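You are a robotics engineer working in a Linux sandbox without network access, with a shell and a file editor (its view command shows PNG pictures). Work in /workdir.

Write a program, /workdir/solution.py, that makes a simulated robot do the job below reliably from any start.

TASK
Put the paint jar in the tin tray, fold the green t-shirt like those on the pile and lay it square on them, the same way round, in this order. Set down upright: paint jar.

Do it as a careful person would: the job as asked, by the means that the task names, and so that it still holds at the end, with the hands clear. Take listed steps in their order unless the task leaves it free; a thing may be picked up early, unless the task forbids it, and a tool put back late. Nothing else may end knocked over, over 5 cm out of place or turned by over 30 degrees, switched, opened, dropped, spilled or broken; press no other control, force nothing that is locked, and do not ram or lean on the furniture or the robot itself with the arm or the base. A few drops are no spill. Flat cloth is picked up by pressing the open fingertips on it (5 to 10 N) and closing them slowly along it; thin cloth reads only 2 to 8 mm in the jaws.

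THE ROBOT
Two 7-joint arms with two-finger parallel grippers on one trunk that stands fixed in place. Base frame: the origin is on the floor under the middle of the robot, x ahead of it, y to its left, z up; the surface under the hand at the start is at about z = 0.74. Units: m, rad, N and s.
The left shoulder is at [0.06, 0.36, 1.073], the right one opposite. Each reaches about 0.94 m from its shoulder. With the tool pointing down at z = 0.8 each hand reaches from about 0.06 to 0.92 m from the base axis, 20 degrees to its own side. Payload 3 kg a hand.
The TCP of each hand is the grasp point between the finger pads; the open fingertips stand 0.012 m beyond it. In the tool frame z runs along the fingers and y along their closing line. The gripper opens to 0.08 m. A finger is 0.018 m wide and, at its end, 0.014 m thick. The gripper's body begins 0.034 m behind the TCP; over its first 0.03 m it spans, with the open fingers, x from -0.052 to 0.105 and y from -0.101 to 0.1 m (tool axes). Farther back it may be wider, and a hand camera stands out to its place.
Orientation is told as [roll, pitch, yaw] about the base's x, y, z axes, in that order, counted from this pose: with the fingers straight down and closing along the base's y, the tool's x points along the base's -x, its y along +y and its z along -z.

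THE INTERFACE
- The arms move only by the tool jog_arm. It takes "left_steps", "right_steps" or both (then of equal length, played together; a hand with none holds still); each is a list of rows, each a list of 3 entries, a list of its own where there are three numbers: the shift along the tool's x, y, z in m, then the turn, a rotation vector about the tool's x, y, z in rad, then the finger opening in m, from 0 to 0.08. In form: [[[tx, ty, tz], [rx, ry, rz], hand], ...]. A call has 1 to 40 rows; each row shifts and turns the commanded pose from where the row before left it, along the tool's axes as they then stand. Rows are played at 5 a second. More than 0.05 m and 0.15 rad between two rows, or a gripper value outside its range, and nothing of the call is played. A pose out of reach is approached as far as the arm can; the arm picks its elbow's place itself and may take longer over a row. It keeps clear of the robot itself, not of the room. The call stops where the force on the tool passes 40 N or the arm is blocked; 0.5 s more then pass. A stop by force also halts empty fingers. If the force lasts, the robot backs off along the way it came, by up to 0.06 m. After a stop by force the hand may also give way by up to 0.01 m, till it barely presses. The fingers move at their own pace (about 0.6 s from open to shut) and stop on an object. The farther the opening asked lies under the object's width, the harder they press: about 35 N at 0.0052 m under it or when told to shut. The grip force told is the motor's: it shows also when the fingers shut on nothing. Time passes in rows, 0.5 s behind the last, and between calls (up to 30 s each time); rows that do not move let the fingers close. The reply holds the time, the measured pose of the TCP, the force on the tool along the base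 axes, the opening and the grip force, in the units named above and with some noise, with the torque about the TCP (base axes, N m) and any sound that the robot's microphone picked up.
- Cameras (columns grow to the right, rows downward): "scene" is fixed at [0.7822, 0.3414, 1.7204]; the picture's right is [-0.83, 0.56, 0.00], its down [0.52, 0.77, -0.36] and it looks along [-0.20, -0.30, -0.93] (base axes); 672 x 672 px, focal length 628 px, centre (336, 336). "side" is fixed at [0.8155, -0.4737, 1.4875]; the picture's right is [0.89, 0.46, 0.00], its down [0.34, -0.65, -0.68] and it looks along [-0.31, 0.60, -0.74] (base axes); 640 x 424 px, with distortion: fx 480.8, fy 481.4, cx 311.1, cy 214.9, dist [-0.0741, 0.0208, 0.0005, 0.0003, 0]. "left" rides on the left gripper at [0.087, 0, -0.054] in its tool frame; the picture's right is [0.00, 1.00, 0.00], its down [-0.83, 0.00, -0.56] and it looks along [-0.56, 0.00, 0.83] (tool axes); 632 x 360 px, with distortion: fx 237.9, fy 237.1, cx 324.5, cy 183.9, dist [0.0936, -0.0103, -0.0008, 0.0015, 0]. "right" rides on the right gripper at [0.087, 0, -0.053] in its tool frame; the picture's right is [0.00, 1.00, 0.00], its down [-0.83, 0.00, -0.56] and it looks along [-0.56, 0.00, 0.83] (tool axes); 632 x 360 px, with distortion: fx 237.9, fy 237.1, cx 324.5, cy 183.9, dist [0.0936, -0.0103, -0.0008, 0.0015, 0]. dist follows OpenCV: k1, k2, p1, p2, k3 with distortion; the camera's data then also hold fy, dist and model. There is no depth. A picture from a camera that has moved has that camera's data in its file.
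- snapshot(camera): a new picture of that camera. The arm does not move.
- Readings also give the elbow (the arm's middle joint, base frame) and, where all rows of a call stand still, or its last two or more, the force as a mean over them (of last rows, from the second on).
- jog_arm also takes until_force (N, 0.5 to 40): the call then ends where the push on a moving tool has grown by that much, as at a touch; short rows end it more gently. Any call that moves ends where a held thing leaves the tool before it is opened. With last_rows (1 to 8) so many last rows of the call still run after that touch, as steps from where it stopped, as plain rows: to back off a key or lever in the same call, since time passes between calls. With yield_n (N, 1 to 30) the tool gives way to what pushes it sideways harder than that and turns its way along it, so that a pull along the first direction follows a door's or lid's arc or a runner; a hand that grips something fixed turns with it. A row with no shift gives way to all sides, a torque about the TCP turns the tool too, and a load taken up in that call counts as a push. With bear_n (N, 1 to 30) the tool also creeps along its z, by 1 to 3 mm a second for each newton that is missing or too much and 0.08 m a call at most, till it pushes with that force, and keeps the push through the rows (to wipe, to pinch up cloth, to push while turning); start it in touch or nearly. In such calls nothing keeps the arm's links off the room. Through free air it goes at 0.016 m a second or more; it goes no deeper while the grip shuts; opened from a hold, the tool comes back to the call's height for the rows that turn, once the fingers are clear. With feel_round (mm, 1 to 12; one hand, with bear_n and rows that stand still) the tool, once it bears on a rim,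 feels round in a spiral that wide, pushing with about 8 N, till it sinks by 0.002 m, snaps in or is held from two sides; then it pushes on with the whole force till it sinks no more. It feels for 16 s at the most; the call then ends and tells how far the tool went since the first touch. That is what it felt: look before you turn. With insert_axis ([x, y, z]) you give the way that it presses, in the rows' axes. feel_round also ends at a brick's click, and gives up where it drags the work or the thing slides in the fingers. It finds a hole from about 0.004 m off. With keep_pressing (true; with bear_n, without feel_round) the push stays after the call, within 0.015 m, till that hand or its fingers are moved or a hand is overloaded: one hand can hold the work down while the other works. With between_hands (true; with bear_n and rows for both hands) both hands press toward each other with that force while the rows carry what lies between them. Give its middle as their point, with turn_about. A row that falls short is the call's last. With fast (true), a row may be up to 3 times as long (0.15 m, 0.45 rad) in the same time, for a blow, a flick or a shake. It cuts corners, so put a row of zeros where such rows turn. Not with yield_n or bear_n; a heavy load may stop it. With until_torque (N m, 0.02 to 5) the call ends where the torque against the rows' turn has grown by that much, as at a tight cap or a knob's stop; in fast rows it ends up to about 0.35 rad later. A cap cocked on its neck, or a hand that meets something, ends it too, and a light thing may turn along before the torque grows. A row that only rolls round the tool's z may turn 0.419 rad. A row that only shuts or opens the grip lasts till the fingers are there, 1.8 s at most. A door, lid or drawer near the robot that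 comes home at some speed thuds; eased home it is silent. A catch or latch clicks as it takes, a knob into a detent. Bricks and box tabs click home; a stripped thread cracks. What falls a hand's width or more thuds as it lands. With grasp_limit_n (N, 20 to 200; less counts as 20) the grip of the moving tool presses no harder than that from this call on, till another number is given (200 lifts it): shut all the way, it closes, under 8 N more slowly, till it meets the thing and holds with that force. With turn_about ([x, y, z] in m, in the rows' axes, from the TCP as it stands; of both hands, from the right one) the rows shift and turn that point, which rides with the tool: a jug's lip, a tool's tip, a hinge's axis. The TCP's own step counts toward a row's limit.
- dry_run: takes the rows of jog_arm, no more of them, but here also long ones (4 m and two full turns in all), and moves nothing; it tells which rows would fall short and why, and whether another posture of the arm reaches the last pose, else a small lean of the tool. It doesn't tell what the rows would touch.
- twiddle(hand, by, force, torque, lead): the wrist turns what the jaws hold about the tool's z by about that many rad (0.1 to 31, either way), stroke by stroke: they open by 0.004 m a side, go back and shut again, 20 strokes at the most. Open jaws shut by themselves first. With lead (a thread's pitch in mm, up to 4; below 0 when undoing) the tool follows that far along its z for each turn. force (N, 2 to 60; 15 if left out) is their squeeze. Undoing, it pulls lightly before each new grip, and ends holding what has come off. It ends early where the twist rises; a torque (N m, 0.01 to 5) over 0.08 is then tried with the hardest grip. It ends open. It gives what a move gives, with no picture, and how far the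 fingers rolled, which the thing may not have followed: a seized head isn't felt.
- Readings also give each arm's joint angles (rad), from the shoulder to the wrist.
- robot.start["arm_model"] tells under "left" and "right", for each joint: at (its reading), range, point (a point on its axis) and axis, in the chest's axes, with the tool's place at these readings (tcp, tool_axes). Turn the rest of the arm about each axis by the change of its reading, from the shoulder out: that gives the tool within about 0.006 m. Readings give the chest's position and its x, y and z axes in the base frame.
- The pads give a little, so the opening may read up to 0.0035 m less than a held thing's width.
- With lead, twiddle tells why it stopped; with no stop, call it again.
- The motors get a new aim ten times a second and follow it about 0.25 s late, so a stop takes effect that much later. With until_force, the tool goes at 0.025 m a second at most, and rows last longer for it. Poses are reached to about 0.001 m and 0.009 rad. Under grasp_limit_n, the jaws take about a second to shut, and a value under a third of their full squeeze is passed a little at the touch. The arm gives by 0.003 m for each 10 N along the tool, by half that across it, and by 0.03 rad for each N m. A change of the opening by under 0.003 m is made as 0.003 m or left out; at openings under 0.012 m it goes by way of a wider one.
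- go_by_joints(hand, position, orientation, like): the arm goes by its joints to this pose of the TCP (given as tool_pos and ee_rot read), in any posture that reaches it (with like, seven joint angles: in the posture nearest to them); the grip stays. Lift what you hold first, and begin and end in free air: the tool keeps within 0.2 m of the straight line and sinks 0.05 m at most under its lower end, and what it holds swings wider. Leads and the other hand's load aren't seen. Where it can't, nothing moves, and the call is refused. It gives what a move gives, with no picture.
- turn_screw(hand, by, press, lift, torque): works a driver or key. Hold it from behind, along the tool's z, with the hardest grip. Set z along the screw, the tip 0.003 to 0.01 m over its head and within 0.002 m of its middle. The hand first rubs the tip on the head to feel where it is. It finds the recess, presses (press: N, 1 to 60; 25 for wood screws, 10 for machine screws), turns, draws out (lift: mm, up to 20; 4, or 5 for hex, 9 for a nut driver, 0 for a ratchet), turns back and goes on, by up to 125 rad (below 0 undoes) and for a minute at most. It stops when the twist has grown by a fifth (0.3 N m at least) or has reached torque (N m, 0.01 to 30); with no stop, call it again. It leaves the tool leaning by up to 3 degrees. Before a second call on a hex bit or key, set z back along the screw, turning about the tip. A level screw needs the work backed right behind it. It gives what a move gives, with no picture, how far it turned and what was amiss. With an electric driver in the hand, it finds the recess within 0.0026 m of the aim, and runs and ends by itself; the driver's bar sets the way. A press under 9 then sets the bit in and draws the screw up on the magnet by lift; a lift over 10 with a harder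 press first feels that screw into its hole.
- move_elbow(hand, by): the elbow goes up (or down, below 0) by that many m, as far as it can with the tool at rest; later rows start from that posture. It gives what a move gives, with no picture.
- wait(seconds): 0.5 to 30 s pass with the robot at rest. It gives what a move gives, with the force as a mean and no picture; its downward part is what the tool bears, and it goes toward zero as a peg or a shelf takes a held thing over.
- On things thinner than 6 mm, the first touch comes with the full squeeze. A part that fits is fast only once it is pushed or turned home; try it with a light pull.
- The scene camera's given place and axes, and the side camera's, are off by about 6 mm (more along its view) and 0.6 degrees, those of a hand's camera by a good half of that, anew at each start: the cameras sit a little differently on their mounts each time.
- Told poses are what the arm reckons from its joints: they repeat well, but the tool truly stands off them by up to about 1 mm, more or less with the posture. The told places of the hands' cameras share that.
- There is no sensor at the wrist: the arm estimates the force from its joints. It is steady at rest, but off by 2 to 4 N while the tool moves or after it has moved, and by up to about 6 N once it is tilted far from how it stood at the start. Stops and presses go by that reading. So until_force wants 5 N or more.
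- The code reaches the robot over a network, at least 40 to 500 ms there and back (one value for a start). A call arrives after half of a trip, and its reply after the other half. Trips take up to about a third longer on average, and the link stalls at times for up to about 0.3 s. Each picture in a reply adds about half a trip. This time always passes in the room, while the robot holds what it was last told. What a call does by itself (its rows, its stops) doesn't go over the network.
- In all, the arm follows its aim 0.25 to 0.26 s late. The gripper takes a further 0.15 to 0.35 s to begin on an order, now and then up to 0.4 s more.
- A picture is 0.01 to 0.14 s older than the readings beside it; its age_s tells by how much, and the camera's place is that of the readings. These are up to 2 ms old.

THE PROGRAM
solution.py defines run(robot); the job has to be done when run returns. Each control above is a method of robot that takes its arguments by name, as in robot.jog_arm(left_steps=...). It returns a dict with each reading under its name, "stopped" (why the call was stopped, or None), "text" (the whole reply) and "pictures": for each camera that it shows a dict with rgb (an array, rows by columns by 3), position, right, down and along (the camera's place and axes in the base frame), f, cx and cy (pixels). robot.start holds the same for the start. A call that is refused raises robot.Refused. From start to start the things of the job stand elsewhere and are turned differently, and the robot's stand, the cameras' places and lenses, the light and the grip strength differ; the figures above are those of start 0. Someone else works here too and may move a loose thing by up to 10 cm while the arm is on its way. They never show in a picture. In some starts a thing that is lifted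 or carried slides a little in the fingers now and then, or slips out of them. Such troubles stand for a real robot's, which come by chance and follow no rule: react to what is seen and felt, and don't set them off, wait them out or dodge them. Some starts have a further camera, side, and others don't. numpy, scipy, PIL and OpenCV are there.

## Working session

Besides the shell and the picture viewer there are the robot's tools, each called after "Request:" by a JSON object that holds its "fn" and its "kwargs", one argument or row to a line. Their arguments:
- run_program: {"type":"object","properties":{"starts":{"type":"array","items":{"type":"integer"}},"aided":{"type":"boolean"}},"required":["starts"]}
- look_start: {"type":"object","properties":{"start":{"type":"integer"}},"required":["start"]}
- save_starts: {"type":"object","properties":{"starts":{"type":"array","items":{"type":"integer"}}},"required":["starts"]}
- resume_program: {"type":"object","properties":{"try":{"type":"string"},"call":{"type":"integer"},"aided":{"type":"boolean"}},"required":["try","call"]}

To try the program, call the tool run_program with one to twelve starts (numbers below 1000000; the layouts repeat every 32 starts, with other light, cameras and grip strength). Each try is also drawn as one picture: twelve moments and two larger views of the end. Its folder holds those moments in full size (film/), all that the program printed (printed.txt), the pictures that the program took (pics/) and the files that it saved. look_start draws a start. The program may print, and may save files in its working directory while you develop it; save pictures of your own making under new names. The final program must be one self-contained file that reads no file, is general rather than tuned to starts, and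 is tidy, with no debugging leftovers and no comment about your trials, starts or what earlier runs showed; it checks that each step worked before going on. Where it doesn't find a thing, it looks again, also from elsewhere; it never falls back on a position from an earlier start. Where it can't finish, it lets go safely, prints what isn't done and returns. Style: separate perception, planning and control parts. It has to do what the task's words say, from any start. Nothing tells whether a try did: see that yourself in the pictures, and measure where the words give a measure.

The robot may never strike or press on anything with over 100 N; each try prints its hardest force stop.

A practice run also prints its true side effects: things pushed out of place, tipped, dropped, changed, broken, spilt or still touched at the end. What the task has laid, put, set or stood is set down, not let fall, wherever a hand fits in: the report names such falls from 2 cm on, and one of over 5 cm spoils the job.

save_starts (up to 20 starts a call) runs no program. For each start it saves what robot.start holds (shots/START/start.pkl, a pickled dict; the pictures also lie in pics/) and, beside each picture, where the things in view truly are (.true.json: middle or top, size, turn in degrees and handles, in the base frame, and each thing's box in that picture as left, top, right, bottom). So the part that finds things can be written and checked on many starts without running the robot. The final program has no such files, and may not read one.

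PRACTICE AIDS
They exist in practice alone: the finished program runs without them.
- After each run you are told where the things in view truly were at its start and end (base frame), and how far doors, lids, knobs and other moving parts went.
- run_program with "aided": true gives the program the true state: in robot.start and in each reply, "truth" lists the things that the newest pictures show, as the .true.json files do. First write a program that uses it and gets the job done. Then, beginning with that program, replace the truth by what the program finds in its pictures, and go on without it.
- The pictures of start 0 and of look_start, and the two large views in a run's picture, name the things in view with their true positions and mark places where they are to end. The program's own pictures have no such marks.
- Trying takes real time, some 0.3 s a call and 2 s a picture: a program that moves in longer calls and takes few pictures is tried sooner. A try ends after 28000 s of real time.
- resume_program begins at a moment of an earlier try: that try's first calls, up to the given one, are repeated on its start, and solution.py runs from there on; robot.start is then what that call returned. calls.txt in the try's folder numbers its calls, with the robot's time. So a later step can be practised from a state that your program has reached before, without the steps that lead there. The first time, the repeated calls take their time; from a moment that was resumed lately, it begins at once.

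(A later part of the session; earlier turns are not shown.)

View /workdir/runs/032_start2/film.png

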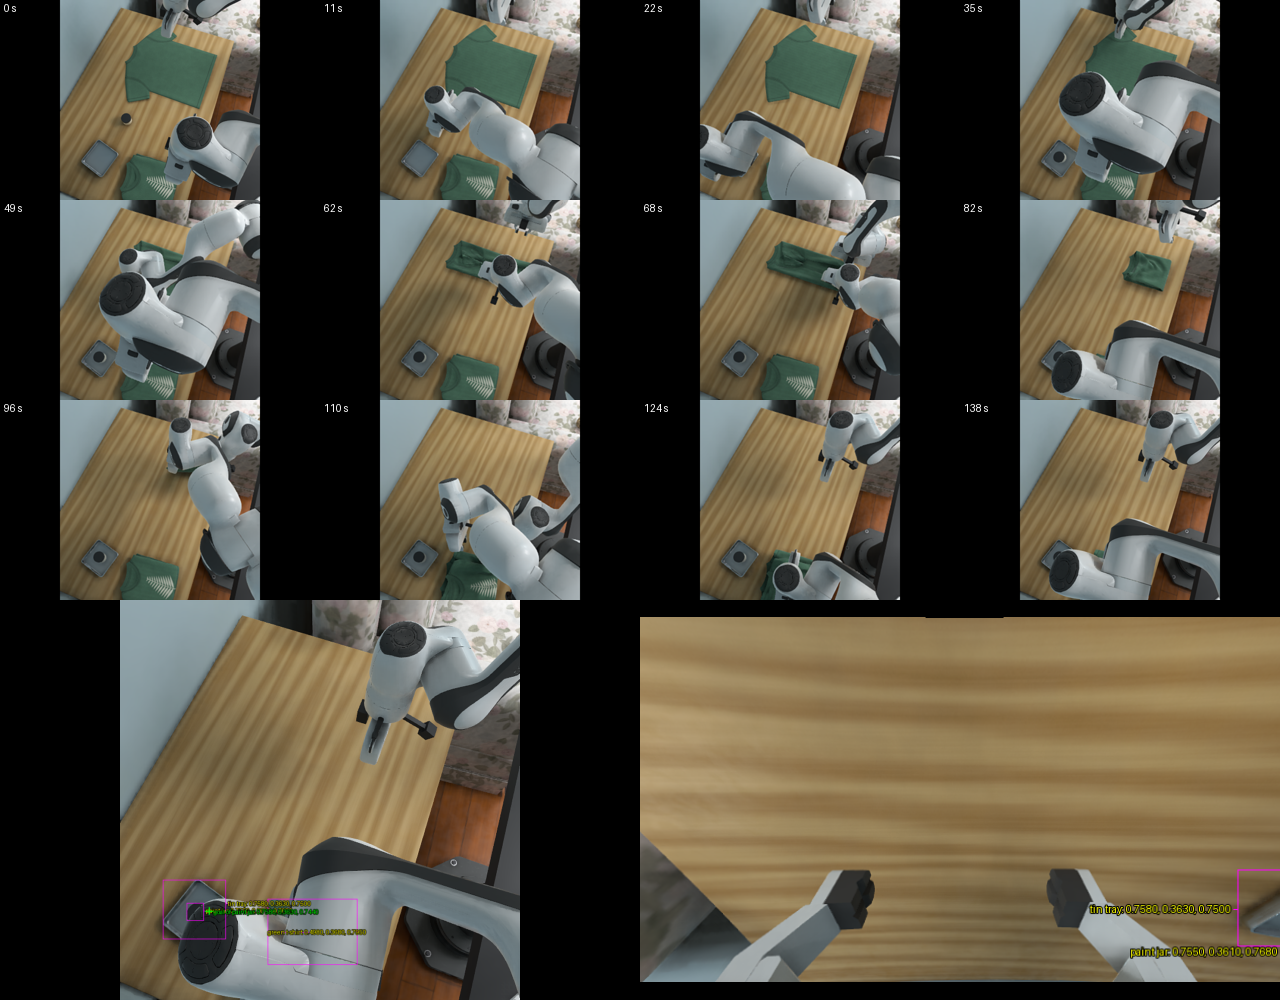

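```bash
cd /workdir && cat mk.sh && cat src/a_head.py src/c_plan.py
```

```text
#!/bin/bash
# mk.sh [extra dev files]
cd /workdir; cat src/a_head.py src/b_see.py src/c_plan.py src/d_ctl.py src/e_job.py "$@" > solution.py; python3 -m pyflakes solution.py 2>/dev/null | grep -v "imported but\|redefinition"; python3 -c "import ast;ast.parse(open('solution.py').read())"
"""Put the paint jar in the tin tray, then fold the t-shirt and lay it on the pile.

The shirt lies face down.  Its sides are folded in, its hem is folded up to the collar, and
both hands turn the packet over like a page on to the pile, where it is stroked smooth.

Parts: geometry, perception (hand cameras), planning (poses and paths), control, the job.
"""
from collections import namedtuple

import cv2
import numpy as np
from scipy import ndimage
from scipy.optimize import least_squares
from scipy.spatial.transform import Rotation

# The things of the job (m).  On a garment u runs from the hem to the collar and v to the left.
TABLE_Z = 0.74
JAR_WIDTH, JAR_HEIGHT, LID_HEIGHT = 0.044, 0.048, 0.014
TRAY_SIDE, TRAY_HEIGHT, TRAY_FLOOR = 0.12, 0.02, 0.004
PILE_LENGTH, PILE_WIDTH, PILE_Z = 0.229, 0.189, TABLE_Z + 0.042
HEM_HALF, SHIRT_LENGTH = 0.165, 0.444
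SHIRT_HALF = [(0.0, HEM_HALF), (0.259, HEM_HALF), (0.25, 0.204), (0.335, 0.259), (0.398, 0.156), (0.431, 0.071),
              (SHIRT_LENGTH, 0.053), (0.429, 0.01)]
PILE_HALF = [(-0.114, 0.06), (-0.1, 0.081), (0.0, 0.089), (0.08, 0.09), (0.089, 0.083), (0.105, 0.05), (0.095, 0.01)]
SHIRT_OUTLINE, PILE_OUTLINE = (np.array(half + [(u, -v) for u, v in half[::-1]]) for half in (SHIRT_HALF, PILE_HALF))

# The robot (m, rad).
HANDS = ("left", "right")
SIDE = {"left": 1, "right": -1}
SHOULDER = {"left": np.array([0.06, 0.36, 1.073]), "right": np.array([0.06, -0.36, 1.073])}
UPPER_ARM, FOREARM, WRIST_OFFSET, HAND_LENGTH = 0.327, 0.393, 0.088, 0.207
FOREARM_KINK = 0.211
FINGERTIP, FINGER_THICKNESS, OPEN = 0.012, 0.014, 0.08
HAND_BODY = np.array([(x, side * y, z) for x, y in ((0.035, 0.101), (-0.035, 0.101), (0.105, 0.03))
                      for side in (1, -1) for z in (-0.034, -0.07)])


class Unfinished(Exception):
    """A step of the job could not be done."""


# ---------------------------------------------------------------------------------------------
# Geometry
# ---------------------------------------------------------------------------------------------
UP = np.array([0.0, 0.0, 1.0])


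class Frame:
    """A level frame on the table: an origin and the heading of its u axis."""

    def __init__(self, origin, yaw=0.0):
        self.origin = np.array([origin[0], origin[1], 0.0])
        self.yaw = float(yaw)
        self.u = np.array([np.cos(yaw), np.sin(yaw), 0.0])
        self.v = np.cross(UP, self.u)

    def at(self, u, v, z=0.0):
        return self.origin + np.multiply.outer(u, self.u) + np.multiply.outer(v, self.v) + z * UP

    def local(self, point):
        return (point - self.origin) @ self.u, (point - self.origin) @ self.v

    def shifted(self, u, v=0.0, yaw=0.0):
        return Frame(self.at(u, v), self.yaw + yaw)


BASE = Frame((0.0, 0.0))


class Pose(namedtuple("Pose", "point axes opening")):
    """A hand's grasp point, its tool axes (columns) and the opening asked of its fingers."""

    @classmethod
    def by_tip(cls, tip, axes, opening=0.0):
        return cls(tip - FINGERTIP * axes[:, 2], axes, opening)

    @property
    def tip(self):
        return self.point + FINGERTIP * self.axes[:, 2]

    def moved(self, shift):
        return self._replace(point=self.point + shift)

    def opened(self, opening):
        return self._replace(opening=opening)

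    def turn_to(self, other):
        """The rotation vector, in this pose's axes, that gives the other's."""
        return Rotation.from_matrix(self.axes.T @ other.axes).as_rotvec()

    def toward(self, other, share):
        axes = self.axes @ Rotation.from_rotvec(share * self.turn_to(other)).as_matrix()
        return Pose(self.point + share * (other.point - self.point), axes, other.opening)


def rectangle(length, width):
    return np.array([(-1, -1), (-1, 1), (1, 1), (1, -1)]) * (length / 2, width / 2)


def level_distance(a, b):
    return float(np.hypot(a[0] - b[0], a[1] - b[1]))


def tool_axes(yaw=0.0, pitch=0.0, roll=0.0):
    """The tool's axes (columns) for an orientation as the robot tells it."""
    return Rotation.from_euler("xyz", [roll, pitch, yaw]).as_matrix() @ np.diag([-1.0, 1.0, -1.0])


def lean(direction, angle):
    """The turn that swings downward fingers toward a level direction."""
    return Rotation.from_rotvec(np.cross(direction, UP) * angle).as_matrix()


def leaning(frame, forward=0.0, leftward=0.0):
    """The axes of a hand square to a frame, its fingers swung along u and then along v."""
    return lean(frame.v, leftward) @ lean(frame.u, forward) @ tool_axes(frame.yaw)


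# ---------------------------------------------------------------------------------------------
# Planning
# ---------------------------------------------------------------------------------------------
TOUCH_Z = TABLE_Z + FINGERTIP      # the grasp point's height with the fingertips on the table
EASY_STRETCH = 0.70                # from shoulder to wrist, short of a straight arm
SURVEY = {"left": [(0.52, 0.28, 1.16, 0.17), (0.60, 0.32, 1.12, 0.12), (0.44, 0.28, 1.12, 0.3), (0.58, 0.16, 1.1, 0.1)],
          "right": [(0.58, -0.17, 1.16, 0.3), (0.48, -0.15, 1.16, 0.35), (0.62, -0.1, 1.16, 0.2)]}

# A pinch: the open hand just over the cloth, and its shift while it shuts, which keeps the
# outer finger sweeping and the inner one still.
Pinch = namedtuple("Pinch", "pose draw")


def stretch(hand, pose):
    """The least distance from shoulder to wrist that a pose needs."""
    flange = pose.point - HAND_LENGTH * pose.axes[:, 2] - SHOULDER[hand]
    along = flange @ pose.axes[:, 2]
    return np.hypot(np.sqrt(max(flange @ flange - along ** 2, 0.0)) - WRIST_OFFSET, along)


def wrist_bend(hand, tip, tilt):
    """The wrist's bend, elbow up, with the fingers tilted away from the shoulder."""
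    offset = tip - SHOULDER[hand]
    length = HAND_LENGTH + FINGERTIP
    out = np.hypot(*offset[:2]) - length * np.sin(tilt) - WRIST_OFFSET * np.cos(tilt)
    up = offset[2] + length * np.cos(tilt) - WRIST_OFFSET * np.sin(tilt)
    far = np.hypot(out, up)
    corner = np.arccos(np.clip((far ** 2 + FOREARM ** 2 - UPPER_ARM ** 2) / (2 * far * FOREARM), -1, 1))
    return np.pi / 2 - tilt - (corner + FOREARM_KINK - np.arctan2(up, out))


def survey_poses(hand):
    return [Pose(np.array(place), tool_axes(pitch=pitch), OPEN) for *place, pitch in SURVEY[hand]]


def view_pose(frame, u, z):
    """A pose whose camera looks nearly straight down on the frame."""
    return Pose(frame.at(u, 0, z), tool_axes(frame.yaw, 0.35), OPEN)


def jar_yaw(jar, tray, pile):
    """The least turn of the hand that keeps its open fingers off the tray and the pile."""
    def clearance(yaw):
        gaps = []
        for side in (1, -1):
            finger = Frame(jar, yaw).at(0, side * (OPEN + FINGER_THICKNESS) / 2)
            for frame, size in ((tray, (TRAY_SIDE, TRAY_SIDE)), (pile, (PILE_LENGTH, PILE_WIDTH))):
                gaps.append((np.abs(frame.local(finger)) - np.array(size) / 2).max())
        return min(min(gaps), 0.02)
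    return max((0.0, 0.4, -0.4, 0.8, -0.8, 1.2, -1.2), key=clearance)


# ---- Folding the sides in: the right hand takes each sleeve by its root.
FOLD_LINE = 0.096
SLEEVE_ROOT = (0.33, 0.185)
SLEEVE_PINCH = 0.04
MOST_PITCH = 0.38


def reach_pitch(shirt, u, v):
    """How far the right hand must point forward to pinch at a place of the shirt."""
    for pitch in np.arange(0.0, 1.0, 0.02):
        if stretch("right", Pose(shirt.at(u, v, TOUCH_Z), leaning(shirt, pitch), 0)) < EASY_STRETCH:
            break
    return pitch


def draw_distance(shirt, room):
    """How far to draw the shirt toward the robot so that its left sleeve is in reach."""
    def pitch(distance):
        return reach_pitch(shirt, SLEEVE_ROOT[0] - distance, SLEEVE_ROOT[1] + SLEEVE_PINCH / 2)
    distance = 0.0
    while pitch(distance) > (0.0 if distance < room else MOST_PITCH - 0.03) and distance < 0.25:
        distance += 0.005
    return 0.0 if distance < 0.02 and pitch(0.0) < 0.3 else distance


def side_fold(shirt, side, u, v):
    """The pinch at (u, side * v) and the arc that carries it over the fold line."""
    inward = -side * shirt.v
    pitch = min(reach_pitch(shirt, u, side * (v + SLEEVE_PINCH / 2)), MOST_PITCH)
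    radius = v - FOLD_LINE

    def axes(share):
        return leaning(shirt, pitch * (1 - share), 0.15 * side * share)

    above = shirt.at(u - 0.003 * np.sin(pitch), side * (v + SLEEVE_PINCH / 2), TOUCH_Z + 0.005 + 0.009 * np.sin(pitch))
    start = shirt.at(u, side * v, TOUCH_Z + 0.002)
    end = shirt.at(u + 0.008, side * (FOLD_LINE - radius), TOUCH_Z + (0.021 if side > 0 else 0.016))
    arc = []
    for share in np.linspace(0, 1, 13)[1:]:
        bulge = np.sin(np.pi * share) * (0.5 * radius * UP - 0.01 * shirt.u)
        arc.append(Pose(start + (1 - np.cos(np.pi * share)) / 2 * (end - start) + bulge, axes(share), 0.0))
    return Pinch(Pose(above, axes(0), SLEEVE_PINCH), inward * SLEEVE_PINCH / 2), arc


def folds_left(outline):
    """The folds (side, u, v) that would bring in what sticks out of a strip."""
    folds = []
    for side, edge in ((-1, -outline.right), (1, outline.left)):
        out = ndimage.minimum_filter1d(edge, 10)
        if out.max() > SLEEVE_ROOT[1] + 0.04:
            folds.append((side, *SLEEVE_ROOT))
        elif out.max() > FOLD_LINE + 0.025:
            u = np.median(outline.u[out > out.max() - 0.004])
            folds.append((side, np.clip(u, 0.025, SHIRT_LENGTH - 0.06), out.max() - 0.015))
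    return folds


# ---- Folding in half: both hands take the hem and carry it up to the shoulders.
HEM_DEPTH = 0.026
HEM_END = 0.395
PACKET_REACH = 0.715


def hem_axes(frame, hand, forward):
    return lean(frame.u, forward) @ lean(frame.v, -0.3 * SIDE[hand]) @ tool_axes(frame.yaw - SIDE[hand] * np.pi / 2)


def hem_pinches(strip):
    opening = HEM_DEPTH + 0.008
    apart = min(0.072, strip.width(0.01, 0.05) / 2 - 0.02)
    return {hand: Pinch(Pose(strip.frame.at(HEM_DEPTH - opening / 2, SIDE[hand] * apart, TOUCH_Z + 0.012),
                             hem_axes(strip.frame, hand, 0.03), opening), strip.frame.u * opening / 2)
            for hand in HANDS}


def half_fold(frame, held):
    """The lift of the hem, which also draws the strip in till the left hand can reach all of
    the packet, the arc that lays the hem down, and the strip's frame after that."""
    drawn = 0.0
    while level_distance(frame.at(HEM_END - 0.01 - drawn, 0.08), SHOULDER["left"]) > PACKET_REACH and drawn < 0.25:
        drawn += 0.005
    lift, arc = {}, {}
    for hand, pose in held.items():
        apex = Pose(pose.point + (0.069 - drawn) * frame.u + 0.15 * UP, hem_axes(frame, hand, -0.25), 0.0)
        end = pose.point * (1, 1, 0) + (HEM_END - HEM_DEPTH - drawn) * frame.u + (TOUCH_Z + 0.028) * UP
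        lift[hand] = [pose.moved(0.02 * UP), apex]
        arc[hand] = [apex.moved((end - apex.point) * (np.sin(angle), np.sin(angle), 1 - np.cos(angle)))
                     for angle in np.linspace(0, np.pi / 2, 13)[1:]]
    return lift, arc, frame.shifted(-drawn)


def slip_off(pose, onward, opening):
    """Open the fingers while sliding out from under the edge they held, then rise."""
    slide = [pose.moved(0.015 * share * onward) for share in (0.05, 0.1, 0.4, 1.0)]
    rise = [slide[-1].moved(z * (UP + 0.4 * onward)) for z in (0.01, 0.03, 0.06)]
    return [step.opened(opening) for step in slide + rise]


# ---- Turning the packet over: both hands take its left edge, hang it over the pile's left
# edge and lay it down toward the right.
LAY = dict(depth=0.032, far=0.05, near=0.024, over=0.03, height=0.818, dv=0.0, du=0.0, lean=0.7, bend=0.8, open=0.04, rise=0.0)


def edge_places(packet):
    return {"left": packet.length - LAY["far"], "right": LAY["near"]}


def edge_pinches(packet, depth):
    frame, opening, pinches = packet.frame, depth + 0.008, {}
    for hand, u in edge_places(packet).items():
        pitch = 0.35 if hand == "right" else 0.0
        edge = packet.edges(u - 0.01, u + 0.01)[0]
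        point = frame.at(u - FINGERTIP * np.sin(pitch), edge - depth + opening / 2, TOUCH_Z + 0.02)
        pinches[hand] = Pinch(Pose(point, leaning(frame, pitch, -0.2), opening), -frame.v * (opening / 2 - 0.004))
    return pinches


def far_hand(tip, frame, leftward, back=0.3):
    """The left hand's pose; it points back, as far as its reach allows, to make room for the right."""
    for pitch in np.linspace(-back, 0.2, 26):
        pose = Pose.by_tip(tip, leaning(frame, pitch, leftward))
        if stretch("left", pose) < EASY_STRETCH:
            break
    return pose


def near_hand(tip, frame, most_tilt=1.3):
    """The right hand's pose; it points away from its shoulder as far as its wrist bends."""
    offset = tip - SHOULDER["right"]
    bearing = np.arctan2(offset[1], offset[0]) - frame.yaw

    def pose(tilt):
        pitch = max(0.35, np.arcsin(np.sin(tilt) * np.cos(bearing)))
        leftward = np.arccos(min(1.0, np.cos(tilt) / np.cos(pitch)))
        return Pose.by_tip(tip, leaning(frame, pitch, leftward))

    tilt = next((tilt for tilt in np.arange(most_tilt, 0.3, -0.02) if wrist_bend("right", tip, tilt) > 0.12), 0.3)
    while tilt < 1.2 and stretch("right", pose(tilt)) > EASY_STRETCH:
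        tilt += 0.02
    return pose(tilt)


def peel(packet, held):
    """Raise the held edge till the table shows under it."""
    tips = {hand: pose.tip + 0.085 * UP - 0.05 * packet.frame.v for hand, pose in held.items()}
    raised = {"left": far_hand(tips["left"], packet.frame, -0.2, back=0.0),
              "right": near_hand(tips["right"], packet.frame, 0.3)}
    return {hand: [held[hand].moved(0.03 * UP - 0.005 * packet.frame.v), raised[hand]] for hand in HANDS}


def page_turn(packet, held, depth, pile, wall_y):
    """The carry to the pile's left edge and the taut arc that lays the packet on it."""
    width = packet.width(0.03, packet.length - 0.04)
    hang = width - depth + 0.008
    places = {hand: u - packet.length / 2 + LAY["du"] for hand, u in edge_places(packet).items()}
    top = {hand: pile.at(u, width / 2 + LAY["over"], PILE_Z + hang) for hand, u in places.items()}
    end = {hand: pile.at(u, -width / 2 + depth + 0.008 + LAY["dv"], LAY["height"]) for hand, u in places.items()}
    while stretch("right", near_hand(top["right"], pile)) > EASY_STRETCH + 0.01:
        top["right"] = top["right"] - 0.003 * pile.v
    for leftward in np.arange(0.0, 1.31, 0.05):
        pose = far_hand(top["left"], pile, leftward)
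        if (pose.point + HAND_BODY @ pose.axes.T)[:, 1].max() < wall_y:
            break

    def way(hand):
        return (held[hand].tip + (hang + 0.07) * UP - 0.03 * packet.frame.v, top[hand] - 0.16 * pile.v + 0.04 * UP,
                top[hand] + 0.035 * UP)

    frames = (packet.frame, pile, pile)
    carry = {"left": [far_hand(*step) for step in zip(way("left"), frames, (0, 0, leftward), (0.1, 0.3, 0.3))],
             "right": [near_hand(*step) for step in zip(way("right"), frames, (0.7, 1.3, 1.3))]}
    arc = {hand: [] for hand in HANDS}
    for share in np.linspace(0, 1, 15):
        across = LAY["bend"] * np.sin(np.pi / 2 * share) + (1 - LAY["bend"]) * share
        down = LAY["bend"] * (1 - np.cos(np.pi / 2 * share)) + (1 - LAY["bend"]) * share
        tips = {hand: top[hand] + (end[hand] - top[hand]) * (across, across, down) for hand in HANDS}
        arc["left"].append(far_hand(tips["left"], pile, leftward + (LAY["lean"] - leftward) * across))
        arc["right"].append(near_hand(tips["right"], pile, 1.3 - 0.45 * down))
    return carry, arc


def brush_off(pose, pile):
    """Open the fingers and draw them off to the right, brushing the held edge flat."""
    return [pose.moved(-pile.v * gone + UP * gone * LAY["rise"]).opened(LAY["open"])
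            for gone in (0.0, 0.0, 0.003, 0.012, 0.025, 0.04, 0.06, 0.08)]


# ---- Smoothing: the left finger holds the cloth while the right one strokes the slack away.
STROKES = [(0.065, -0.02, 0.015, 0.078), (-0.005, -0.02, 0.015, 0.078), (-0.075, -0.02, 0.015, 0.078)]


def strokes(pile):
    return [(Pose(pile.at(u, v + start / 2 + FINGER_THICKNESS / 2, PILE_Z + 0.043), tool_axes(pile.yaw), start),
             -pile.v * (end - start) / 2, end) for u, v, start, end in STROKES]
```

```bash
cd /workdir && cat src/d_ctl.py src/e_job.py src/z_dbg.py
```

```text
# ---------------------------------------------------------------------------------------------
# Control
# ---------------------------------------------------------------------------------------------
ROWS_PER_CALL = 40
PINCH_FORCE = 7
CLOTH_FELT = 0.001      # the least opening that tells of cloth between the shut fingers


class Stopped(Unfinished):
    """The robot ended a move early: it met something or lost what it held."""


class Arms:
    """Drives the two arms along poses given in the base frame."""

    def __init__(self, robot):
        self.robot, self.state = robot, robot.start
        self.opening = {hand: OPEN for hand in HANDS}

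    def pose(self, hand):
        roll, pitch, yaw = self.state[f"{hand}_ee_rot"]
        return Pose(np.array(self.state[f"{hand}_tool_pos"], float), tool_axes(yaw, pitch, roll), self.opening[hand])

    def poses(self):
        return {hand: self.pose(hand) for hand in HANDS}

    def width(self, hand):
        return self.state[f"{hand}_width"]

    def look(self, hand):
        return View(self.robot.snapshot(camera=hand)["pictures"][hand], self.width(hand))

    def rows(self, stages, step, turn):
        """Split the way through the stages (each a pose for every moving hand) into rows."""
        rows, last = [], self.poses()
        for stage in stages:
            count = int(np.ceil(max(max(np.linalg.norm(pose.point - last[hand].point) / step,
                                        np.linalg.norm(last[hand].turn_to(pose)) / turn, 1)
                                    for hand, pose in stage.items())))
            rows += [{hand: last[hand].toward(pose, (k + 1) / count) for hand, pose in stage.items()} for k in range(count)]
            last = stage
        return rows

    def jog(self, rows, **options):
        steps = {}
        for hand in rows[0]:
            poses = [self.pose(hand)] + [row[hand] for row in rows]
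            steps[f"{hand}_steps"] = [[(a.axes.T @ (b.point - a.point)).tolist(), a.turn_to(b).tolist(), float(b.opening)]
                                      for a, b in zip(poses, poses[1:])]
            self.opening[hand] = poses[-1].opening
        self.state = self.robot.jog_arm(**steps, **options)

    def gap(self, row):
        """How far the hands stand from a row, with a radian counted as 0.1 m."""
        return max(np.linalg.norm(pose.point - self.pose(hand).point) + 0.1 * np.linalg.norm(pose.turn_to(self.pose(hand)))
                   for hand, pose in row.items())

    def move(self, paths, step=0.045, turn=0.14):
        """Follow equally long paths together, going on where a row falls short."""
        stages = [dict(zip(paths, poses)) for poses in zip(*paths.values())]
        for _ in range(10):
            rows = self.rows(stages, step, turn)
            self.jog(rows[:ROWS_PER_CALL])
            if self.state["stopped"]:
                raise Stopped(self.state["stopped"])
            gaps = np.array([self.gap(row) for row in rows[:ROWS_PER_CALL]])
            stages = rows[np.flatnonzero(gaps < gaps.min() + 0.003)[-1] + 1:]
            if not stages:
                return
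        raise Stopped("the arm cannot follow its path")

    def go(self, hand, *poses, **pace):
        self.move({hand: poses}, **pace)

    def lower(self, hand, z):
        """Lower a hand gently to a height; tells whether it touched something on the way."""
        pose = self.pose(hand)
        self.jog(self.rows([{hand: pose.moved((z - pose.point[2]) * UP)}], 0.005, 0.14), until_force=7)
        return bool(self.state["stopped"])

    def bear(self, paths, force):
        """Follow short paths while pressing along the fingers."""
        self.jog([dict(zip(paths, poses)) for poses in zip(*paths.values())], bear_n=force)
        if self.state["stopped"]:
            raise Stopped(self.state["stopped"])

    def press(self, hands, force):
        self.bear({hand: [self.pose(hand)] * 7 for hand in hands}, force)

    def slide(self, shifts, opening, force):
        """While pressing, work the fingers and shift the hands in step with them."""
        self.bear({hand: [self.pose(hand).moved(share * shift).opened(opening) for share in (0.1, 0.55, 1.0, 1.0)]
                   for hand, shift in shifts.items()}, force)

    def pinch(self, pinches, force=PINCH_FORCE):
        """Pinch up cloth from just above it; tells whether every hand got some."""
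        self.move({hand: [pinch.pose.moved(0.03 * UP), pinch.pose] for hand, pinch in pinches.items()})
        self.press(pinches, force)
        self.slide({hand: pinch.draw for hand, pinch in pinches.items()}, 0.0, force)
        return all(self.width(hand) > CLOTH_FELT for hand in pinches)

    def unpinch(self, pinches):
        """Undo a pinch where it was made."""
        paths = {}
        for hand, pinch in pinches.items():
            pose = self.pose(hand).opened(pinch.pose.opening)
            paths[hand] = [pose.moved(-share * pinch.draw) for share in (0.1, 0.55, 1.0, 1.0)] + [pinch.pose.moved(0.04 * UP)]
        self.move(paths)

    def let_go(self, hands=HANDS):
        """Open the fingers where they are and rise clear of the table."""
        poses = {hand: self.pose(hand).opened(max(self.opening[hand], min(self.width(hand) + 0.025, OPEN))) for hand in hands}
        self.move({hand: [pose] * 4 + [pose.moved(max(TABLE_Z + 0.16 - pose.point[2], 0.0) * UP)]
                   for hand, pose in poses.items()}, step=0.03)


# ---------------------------------------------------------------------------------------------
# The job
# ---------------------------------------------------------------------------------------------
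JAR_GRIP_Z = TABLE_Z + 0.035
JAR_CARRY_Z = JAR_GRIP_Z + TRAY_HEIGHT + 0.012


def search(arms, hand, find, name):
    """Look for a thing from one place after another."""
    for pose in survey_poses(hand):
        if arms.gap({hand: pose}) > 0.01:
            arms.go(hand, pose)
        found = find(arms.look(hand))
        if found is not None:
            return found
    raise Unfinished(f"the {name} was not found")


def in_tray(jar, tray):
    return np.abs(tray.local(jar)).max() < (TRAY_SIDE - JAR_WIDTH) / 2 - 0.008


def grip_jar(arms, jar, yaw):
    """Come down on the jar, looking on the way; tells whether it is held."""
    axes = tool_axes(yaw)
    for back, z, leeway in ((0.03, TABLE_Z + 0.16, 0.12), (0.0, TABLE_Z + 0.075, 0.015)):
        arms.go("left", Pose(Frame(jar, yaw).at(-back, 0, z), axes, OPEN))
        seen = find_jar(arms.look("left"), around(jar, 0.16))
        if seen is None or level_distance(seen, jar) > leeway:
            return False
        jar = seen
    arms.go("left", Pose(jar + (TABLE_Z + JAR_HEIGHT + FINGERTIP + 0.006) * UP, axes, OPEN))
    if arms.lower("left", JAR_GRIP_Z):
        return False
    arms.go("left", arms.pose("left").opened(0.0))
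    return abs(arms.width("left") - JAR_WIDTH) < 0.008


def set_jar_down(arms, tray):
    """Carry the jar low to the tray, and lower it till it stands."""
    held = arms.pose("left")
    arms.go("left", held.moved((JAR_CARRY_Z - held.point[2]) * UP), step=0.015)
    for _ in range(3):
        arms.go("left", held._replace(point=tray.at(0, 0, JAR_CARRY_Z)), step=0.03)
        aim, tray = tray, find_tray(arms.look("left"), least=0.3, area=around(tray.origin, 0.2)) or tray
        if level_distance(aim.origin, tray.origin) < 0.012:
            break
    arms.lower("left", JAR_GRIP_Z - 0.008)


def put_jar_in_tray(arms, pile):
    for _ in range(8):
        tray = search(arms, "left", find_tray, "tin tray")
        jar = search(arms, "left", find_jar, "upright paint jar")
        if in_tray(jar, tray):
            return
        try:
            if grip_jar(arms, jar, jar_yaw(jar, tray, pile)):
                set_jar_down(arms, tray)
        except Stopped as stop:
            print(f"Taking the jar again: {stop}")
        arms.let_go(["left"])
    raise Unfinished("the jar did not stay in the tray")


def view_shirt(arms, shirt):
    arms.go("right", view_pose(shirt, 0.18, TABLE_Z + 0.4))
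    return arms.look("right")


def draw_in(arms, shirt, distance, room):
    """Slide the open shirt toward the robot with the fingertips of both hands."""
    u = 0.03 + max(distance - room, 0.0)
    spots = {hand: Pose(shirt.at(u, 0.115 * SIDE[hand], TOUCH_Z + 0.008), tool_axes(shirt.yaw), 0.075) for hand in HANDS}
    arms.move({hand: [spot.moved(0.09 * UP), spot] for hand, spot in spots.items()})
    arms.press(HANDS, 5)
    gone = np.linspace(0, distance, int(distance / 0.012) + 2)[1:]
    arms.bear({hand: [pose.moved(-shirt.u * part) for part in gone] for hand, pose in arms.poses().items()}, 5)
    parked = {"left": survey_poses("left")[0], "right": view_pose(shirt.shifted(-distance), 0.18, TABLE_Z + 0.4)}
    arms.move({hand: [pose.moved(0.05 * UP), parked[hand]] for hand, pose in arms.poses().items()})


def bring_in_reach(arms):
    """Find the open shirt, draw it nearer if need be, and return where it lies then."""
    shirt = search(arms, "right", find_shirt, "open t-shirt")
    view = view_shirt(arms, shirt)
    shirt = find_shirt(view) or shirt
    room = min(table_edge(view, shirt.at(0, side * HEM_HALF), -shirt.u) for side in (1, -1)) - 0.012
    distance = draw_distance(shirt, room)
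    if not distance:
        return shirt
    draw_in(arms, shirt, distance, room)
    return find_shirt(arms.look("right")) or search(arms, "right", find_shirt, "open t-shirt")


def fold_side(arms, shirt, side, u, v):
    pinch, arc = side_fold(shirt, side, u, v)
    arms.go("right", pinch.pose.moved(0.05 * UP))
    for force in (PINCH_FORCE, PINCH_FORCE + 3):
        if arms.pinch({"right": pinch}, force):
            arms.go("right", *arc)
            arms.go("right", *slip_off(arms.pose("right"), -side * shirt.v, 0.03))
            return
        arms.unpinch({"right": pinch})


def fold_sides(arms, shirt):
    """Fold both sides in, and again whatever still sticks out; returns the strip."""
    folds = [(side, *SLEEVE_ROOT) for side in (-1, 1)]
    for _ in range(4):
        for fold in folds:
            try:
                fold_side(arms, shirt, *fold)
            except Stopped as stop:
                print(f"A side fold ended early: {stop}")
                arms.let_go(["right"])
        view = view_shirt(arms, shirt)
        outline = trace_band(view, shirt, TABLE_Z + 0.006, SHIRT_LENGTH)
        if outline is None:
            raise Unfinished("the shirt is not where it was")
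        folds = folds_left(outline)
        if not folds:
            return find_band(view, shirt, TABLE_Z + 0.006, SHIRT_LENGTH)
    raise Unfinished("the shirt's sides did not stay folded in")


def take(arms, pinches, approach):
    """Bring both hands in from their own sides and pinch, harder if the first try gets nothing."""
    arms.move({hand: [pinch.pose.moved(approach[hand])] for hand, pinch in pinches.items()})
    for force in (PINCH_FORCE, PINCH_FORCE + 2, PINCH_FORCE + 3):
        if arms.pinch(pinches, force):
            return
        arms.unpinch(pinches)
    raise Unfinished("the fingers got no hold of the cloth")


def fold_in_half(arms, strip, pile):
    """Fold the hem up to the shoulders; returns the packet."""
    frame = strip.frame
    take(arms, hem_pinches(strip), {hand: 0.12 * UP + 0.1 * frame.u + 0.08 * SIDE[hand] * frame.v for hand in HANDS})
    lift, arc, frame = half_fold(frame, arms.poses())
    arms.move(lift, step=0.02)
    arms.move(arc)
    arms.move({hand: slip_off(pose, frame.u, 0.034) for hand, pose in arms.poses().items()})
    parked = {"left": view_pose(pile, -0.04, PILE_Z + 0.27), "right": view_pose(frame, 0.27, TABLE_Z + 0.34)}
    arms.move({hand: [pose.moved(0.11 * UP - 0.08 * frame.u + 0.12 * SIDE[hand] * frame.v), parked[hand]]
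               for hand, pose in arms.poses().items()})
    packet = find_band(arms.look("right"), frame.shifted(SHIRT_LENGTH - PILE_LENGTH), TABLE_Z + 0.009, PILE_LENGTH)
    if packet is None or abs(packet.length - PILE_LENGTH) > 0.05:
        raise Unfinished("the shirt did not fold in half")
    return packet


def lift_edge(arms, packet):
    """Take both halves of the packet by their left edge; returns the grip and its depth."""
    frame = packet.frame
    u = edge_places(packet)["left"]
    edge = packet.edges(u - 0.01, u + 0.01)[0]
    approach = {"left": 0.13 * UP + 0.08 * frame.v, "right": 0.13 * UP - 0.04 * frame.u - 0.08 * frame.v}
    for depth in LAY["depth"] + np.array([0.0, 0.008, 0.016]):
        pinches = edge_pinches(packet, depth)
        take(arms, pinches, approach)
        held = arms.poses()
        raised = peel(packet, held)
        arms.move(raised, step=0.03, turn=0.12)
        if cloth_share(arms.look("left"), frame, TABLE_Z + 0.004, ((u - 0.03, u + 0.02), (edge - 0.03, edge - 0.005))) < 0.4:
            return held, depth
        arms.move({hand: [raised[hand][0], held[hand].moved(0.008 * UP)] for hand in HANDS}, step=0.02)
        arms.unpinch(pinches)
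    raise Unfinished("the packet's lower half stayed on the table")


def lay_on_pile(arms, packet, pile):
    """Turn the packet over on to the pile; returns where the pile was last seen."""
    view = arms.look("left")
    pile = find_pile(view, area=around(pile.origin, 0.3)) or search(arms, "left", find_pile, "pile")
    wall_y = pile.origin[1] + table_edge(view, pile.origin, BASE.v)
    held, depth = lift_edge(arms, packet)
    carry, arc = page_turn(packet, held, depth, pile, wall_y)
    arms.move(carry, step=0.03, turn=0.12)
    arms.move(arc)
    arms.move({hand: brush_off(pose, pile) for hand, pose in arms.poses().items()})
    left, right = arms.pose("left"), arms.pose("right")
    aside = Pose(np.array([0.52, -0.12, TABLE_Z + 0.17]), tool_axes(), OPEN)
    arms.move({"left": [left.moved(0.07 * UP)] * 2, "right": [right.moved((0.02, -0.07, 0.02)), aside]})
    return pile


def smooth(arms, pile):
    """Stroke the slack out of the laid shirt."""
    for pose, shift, opening in strokes(pile):
        arms.go("left", pose.moved(0.03 * UP), pose)
        arms.press(["left"], 6)
        arms.slide({"left": shift}, opening, 6)
        arms.go("left", arms.pose("left").moved(0.04 * UP))


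def view_pile(arms, pile):
    arms.go("left", view_pose(pile, -0.04, PILE_Z + 0.27))
    return arms.look("left")


def run(robot):
    arms = Arms(robot)
    to_do = ["the jar in the tray", "the shirt folded", "the shirt on the pile"]
    try:
        arms.move({hand: survey_poses(hand)[:1] for hand in HANDS})
        pile = search(arms, "left", find_pile, "pile")
        put_jar_in_tray(arms, pile)
        to_do.pop(0)
        packet = fold_in_half(arms, fold_sides(arms, bring_in_reach(arms)), pile)
        to_do.pop(0)
        pile = lay_on_pile(arms, packet, pile)
        view_pile(arms, pile)
        smooth(arms, pile)
        view_pile(arms, pile)
        to_do.pop(0)
    except (Unfinished, robot.Refused) as trouble:
        print(f"Not done: {', '.join(to_do)} ({trouble}).")
        arms.let_go()


# ======== development only ========
import pickle, sys, functools, traceback
_S = dict(n=0, tag="start", arms=None)
def _fmt(x):
    if isinstance(x, Frame): return "F(%.3f %.3f %.1f)" % (x.origin[0], x.origin[1], np.degrees(x.yaw))
    if isinstance(x, Band): return "B(len %.3f w %.3f %.3f)" % (x.length, x.width(0.01, 0.05), x.width(x.length - 0.09, x.length - 0.04))
    if isinstance(x, float): return "%.3f" % x
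    return ""
_LOG = open("log.txt", "w")
def _log(*a): print(*a, file=_LOG, flush=True)
_look, _jog = Arms.look, Arms.jog
def look(self, hand):
    v = _look(self, hand); _S["n"] += 1
    pickle.dump((v.camera, self.width(hand)), open("v%02d_%s.pkl" % (_S["n"], _S["tag"]), "wb"))
    return v
def jog(self, rows, **o):
    _S["arms"] = self; _jog(self, rows, **o); s = self.state; g = self.gap(rows[-1])
    _log("%6.1f %-14s n%-2d %s gap %.3f" % (s["clock"], _S["tag"], len(rows), o or "", g), *["%s %s w%.4f F%s" % (h[0], np.round(s[h + "_tool_pos"], 3), s[h + "_width"], np.round(s[h + "_wrist_force"]).astype(int)) for h in rows[0]], "el %.2f" % s["left_elbow"][1], (s["stopped"] or "")[:80])
    if (g > 0.012 and not o) or (s["stopped"] and "until_force" not in o): _log(s["text"][:600]); _S["bad"] = _S.get("bad", 0) + 1; _S["bad"] < 5 and print("!", _S["tag"], s["clock"], "gap %.3f" % g, (s["stopped"] or "")[:70])
Arms.look, Arms.jog = look, jog
def _wrap(name, show=False):
    f = globals()[name]
    def g(*a, **k):
        old = _S["tag"]; _S["tag"] = name
        try: r = f(*a, **k)
        finally: _S["tag"] = old
        _S[name] = r
        if show: _S.setdefault("line", []).append(_fmt(r))
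        _log("==", name, _fmt(r))
        pickle.dump({k: (v.frame.origin, v.frame.yaw) if isinstance(v, Band) else (v.origin, v.yaw) for k, v in _S.items() if isinstance(v, (Band, Frame))}, open("frames.pkl", "wb"))
        return r
    globals()[name] = g
for _n in "put_jar_in_tray grip_jar set_jar_down bring_in_reach draw_in fold_side lift_edge lay_on_pile smooth view_pile".split(): _wrap(_n)
for _n in "fold_sides fold_in_half".split(): _wrap(_n, True)
_run = run
def run(robot):
    if "VARIANTS" in globals():
        k = int(abs(robot.start["left_tool_pos"][0]) * 1e4 + abs(robot.start["right_tool_pos"][1]) * 1e4) % len(VARIANTS)
        if "start_id" in globals(): k = ORDER.index(start_id(robot)) % len(VARIANTS)
        for key, val in VARIANTS[k].items():
            if key in LAY: LAY[key] = val
            else: globals()[key] = val
        print("variant", VARIANTS[k])
    _run(robot)
    print(*_S.get("line", []))
```

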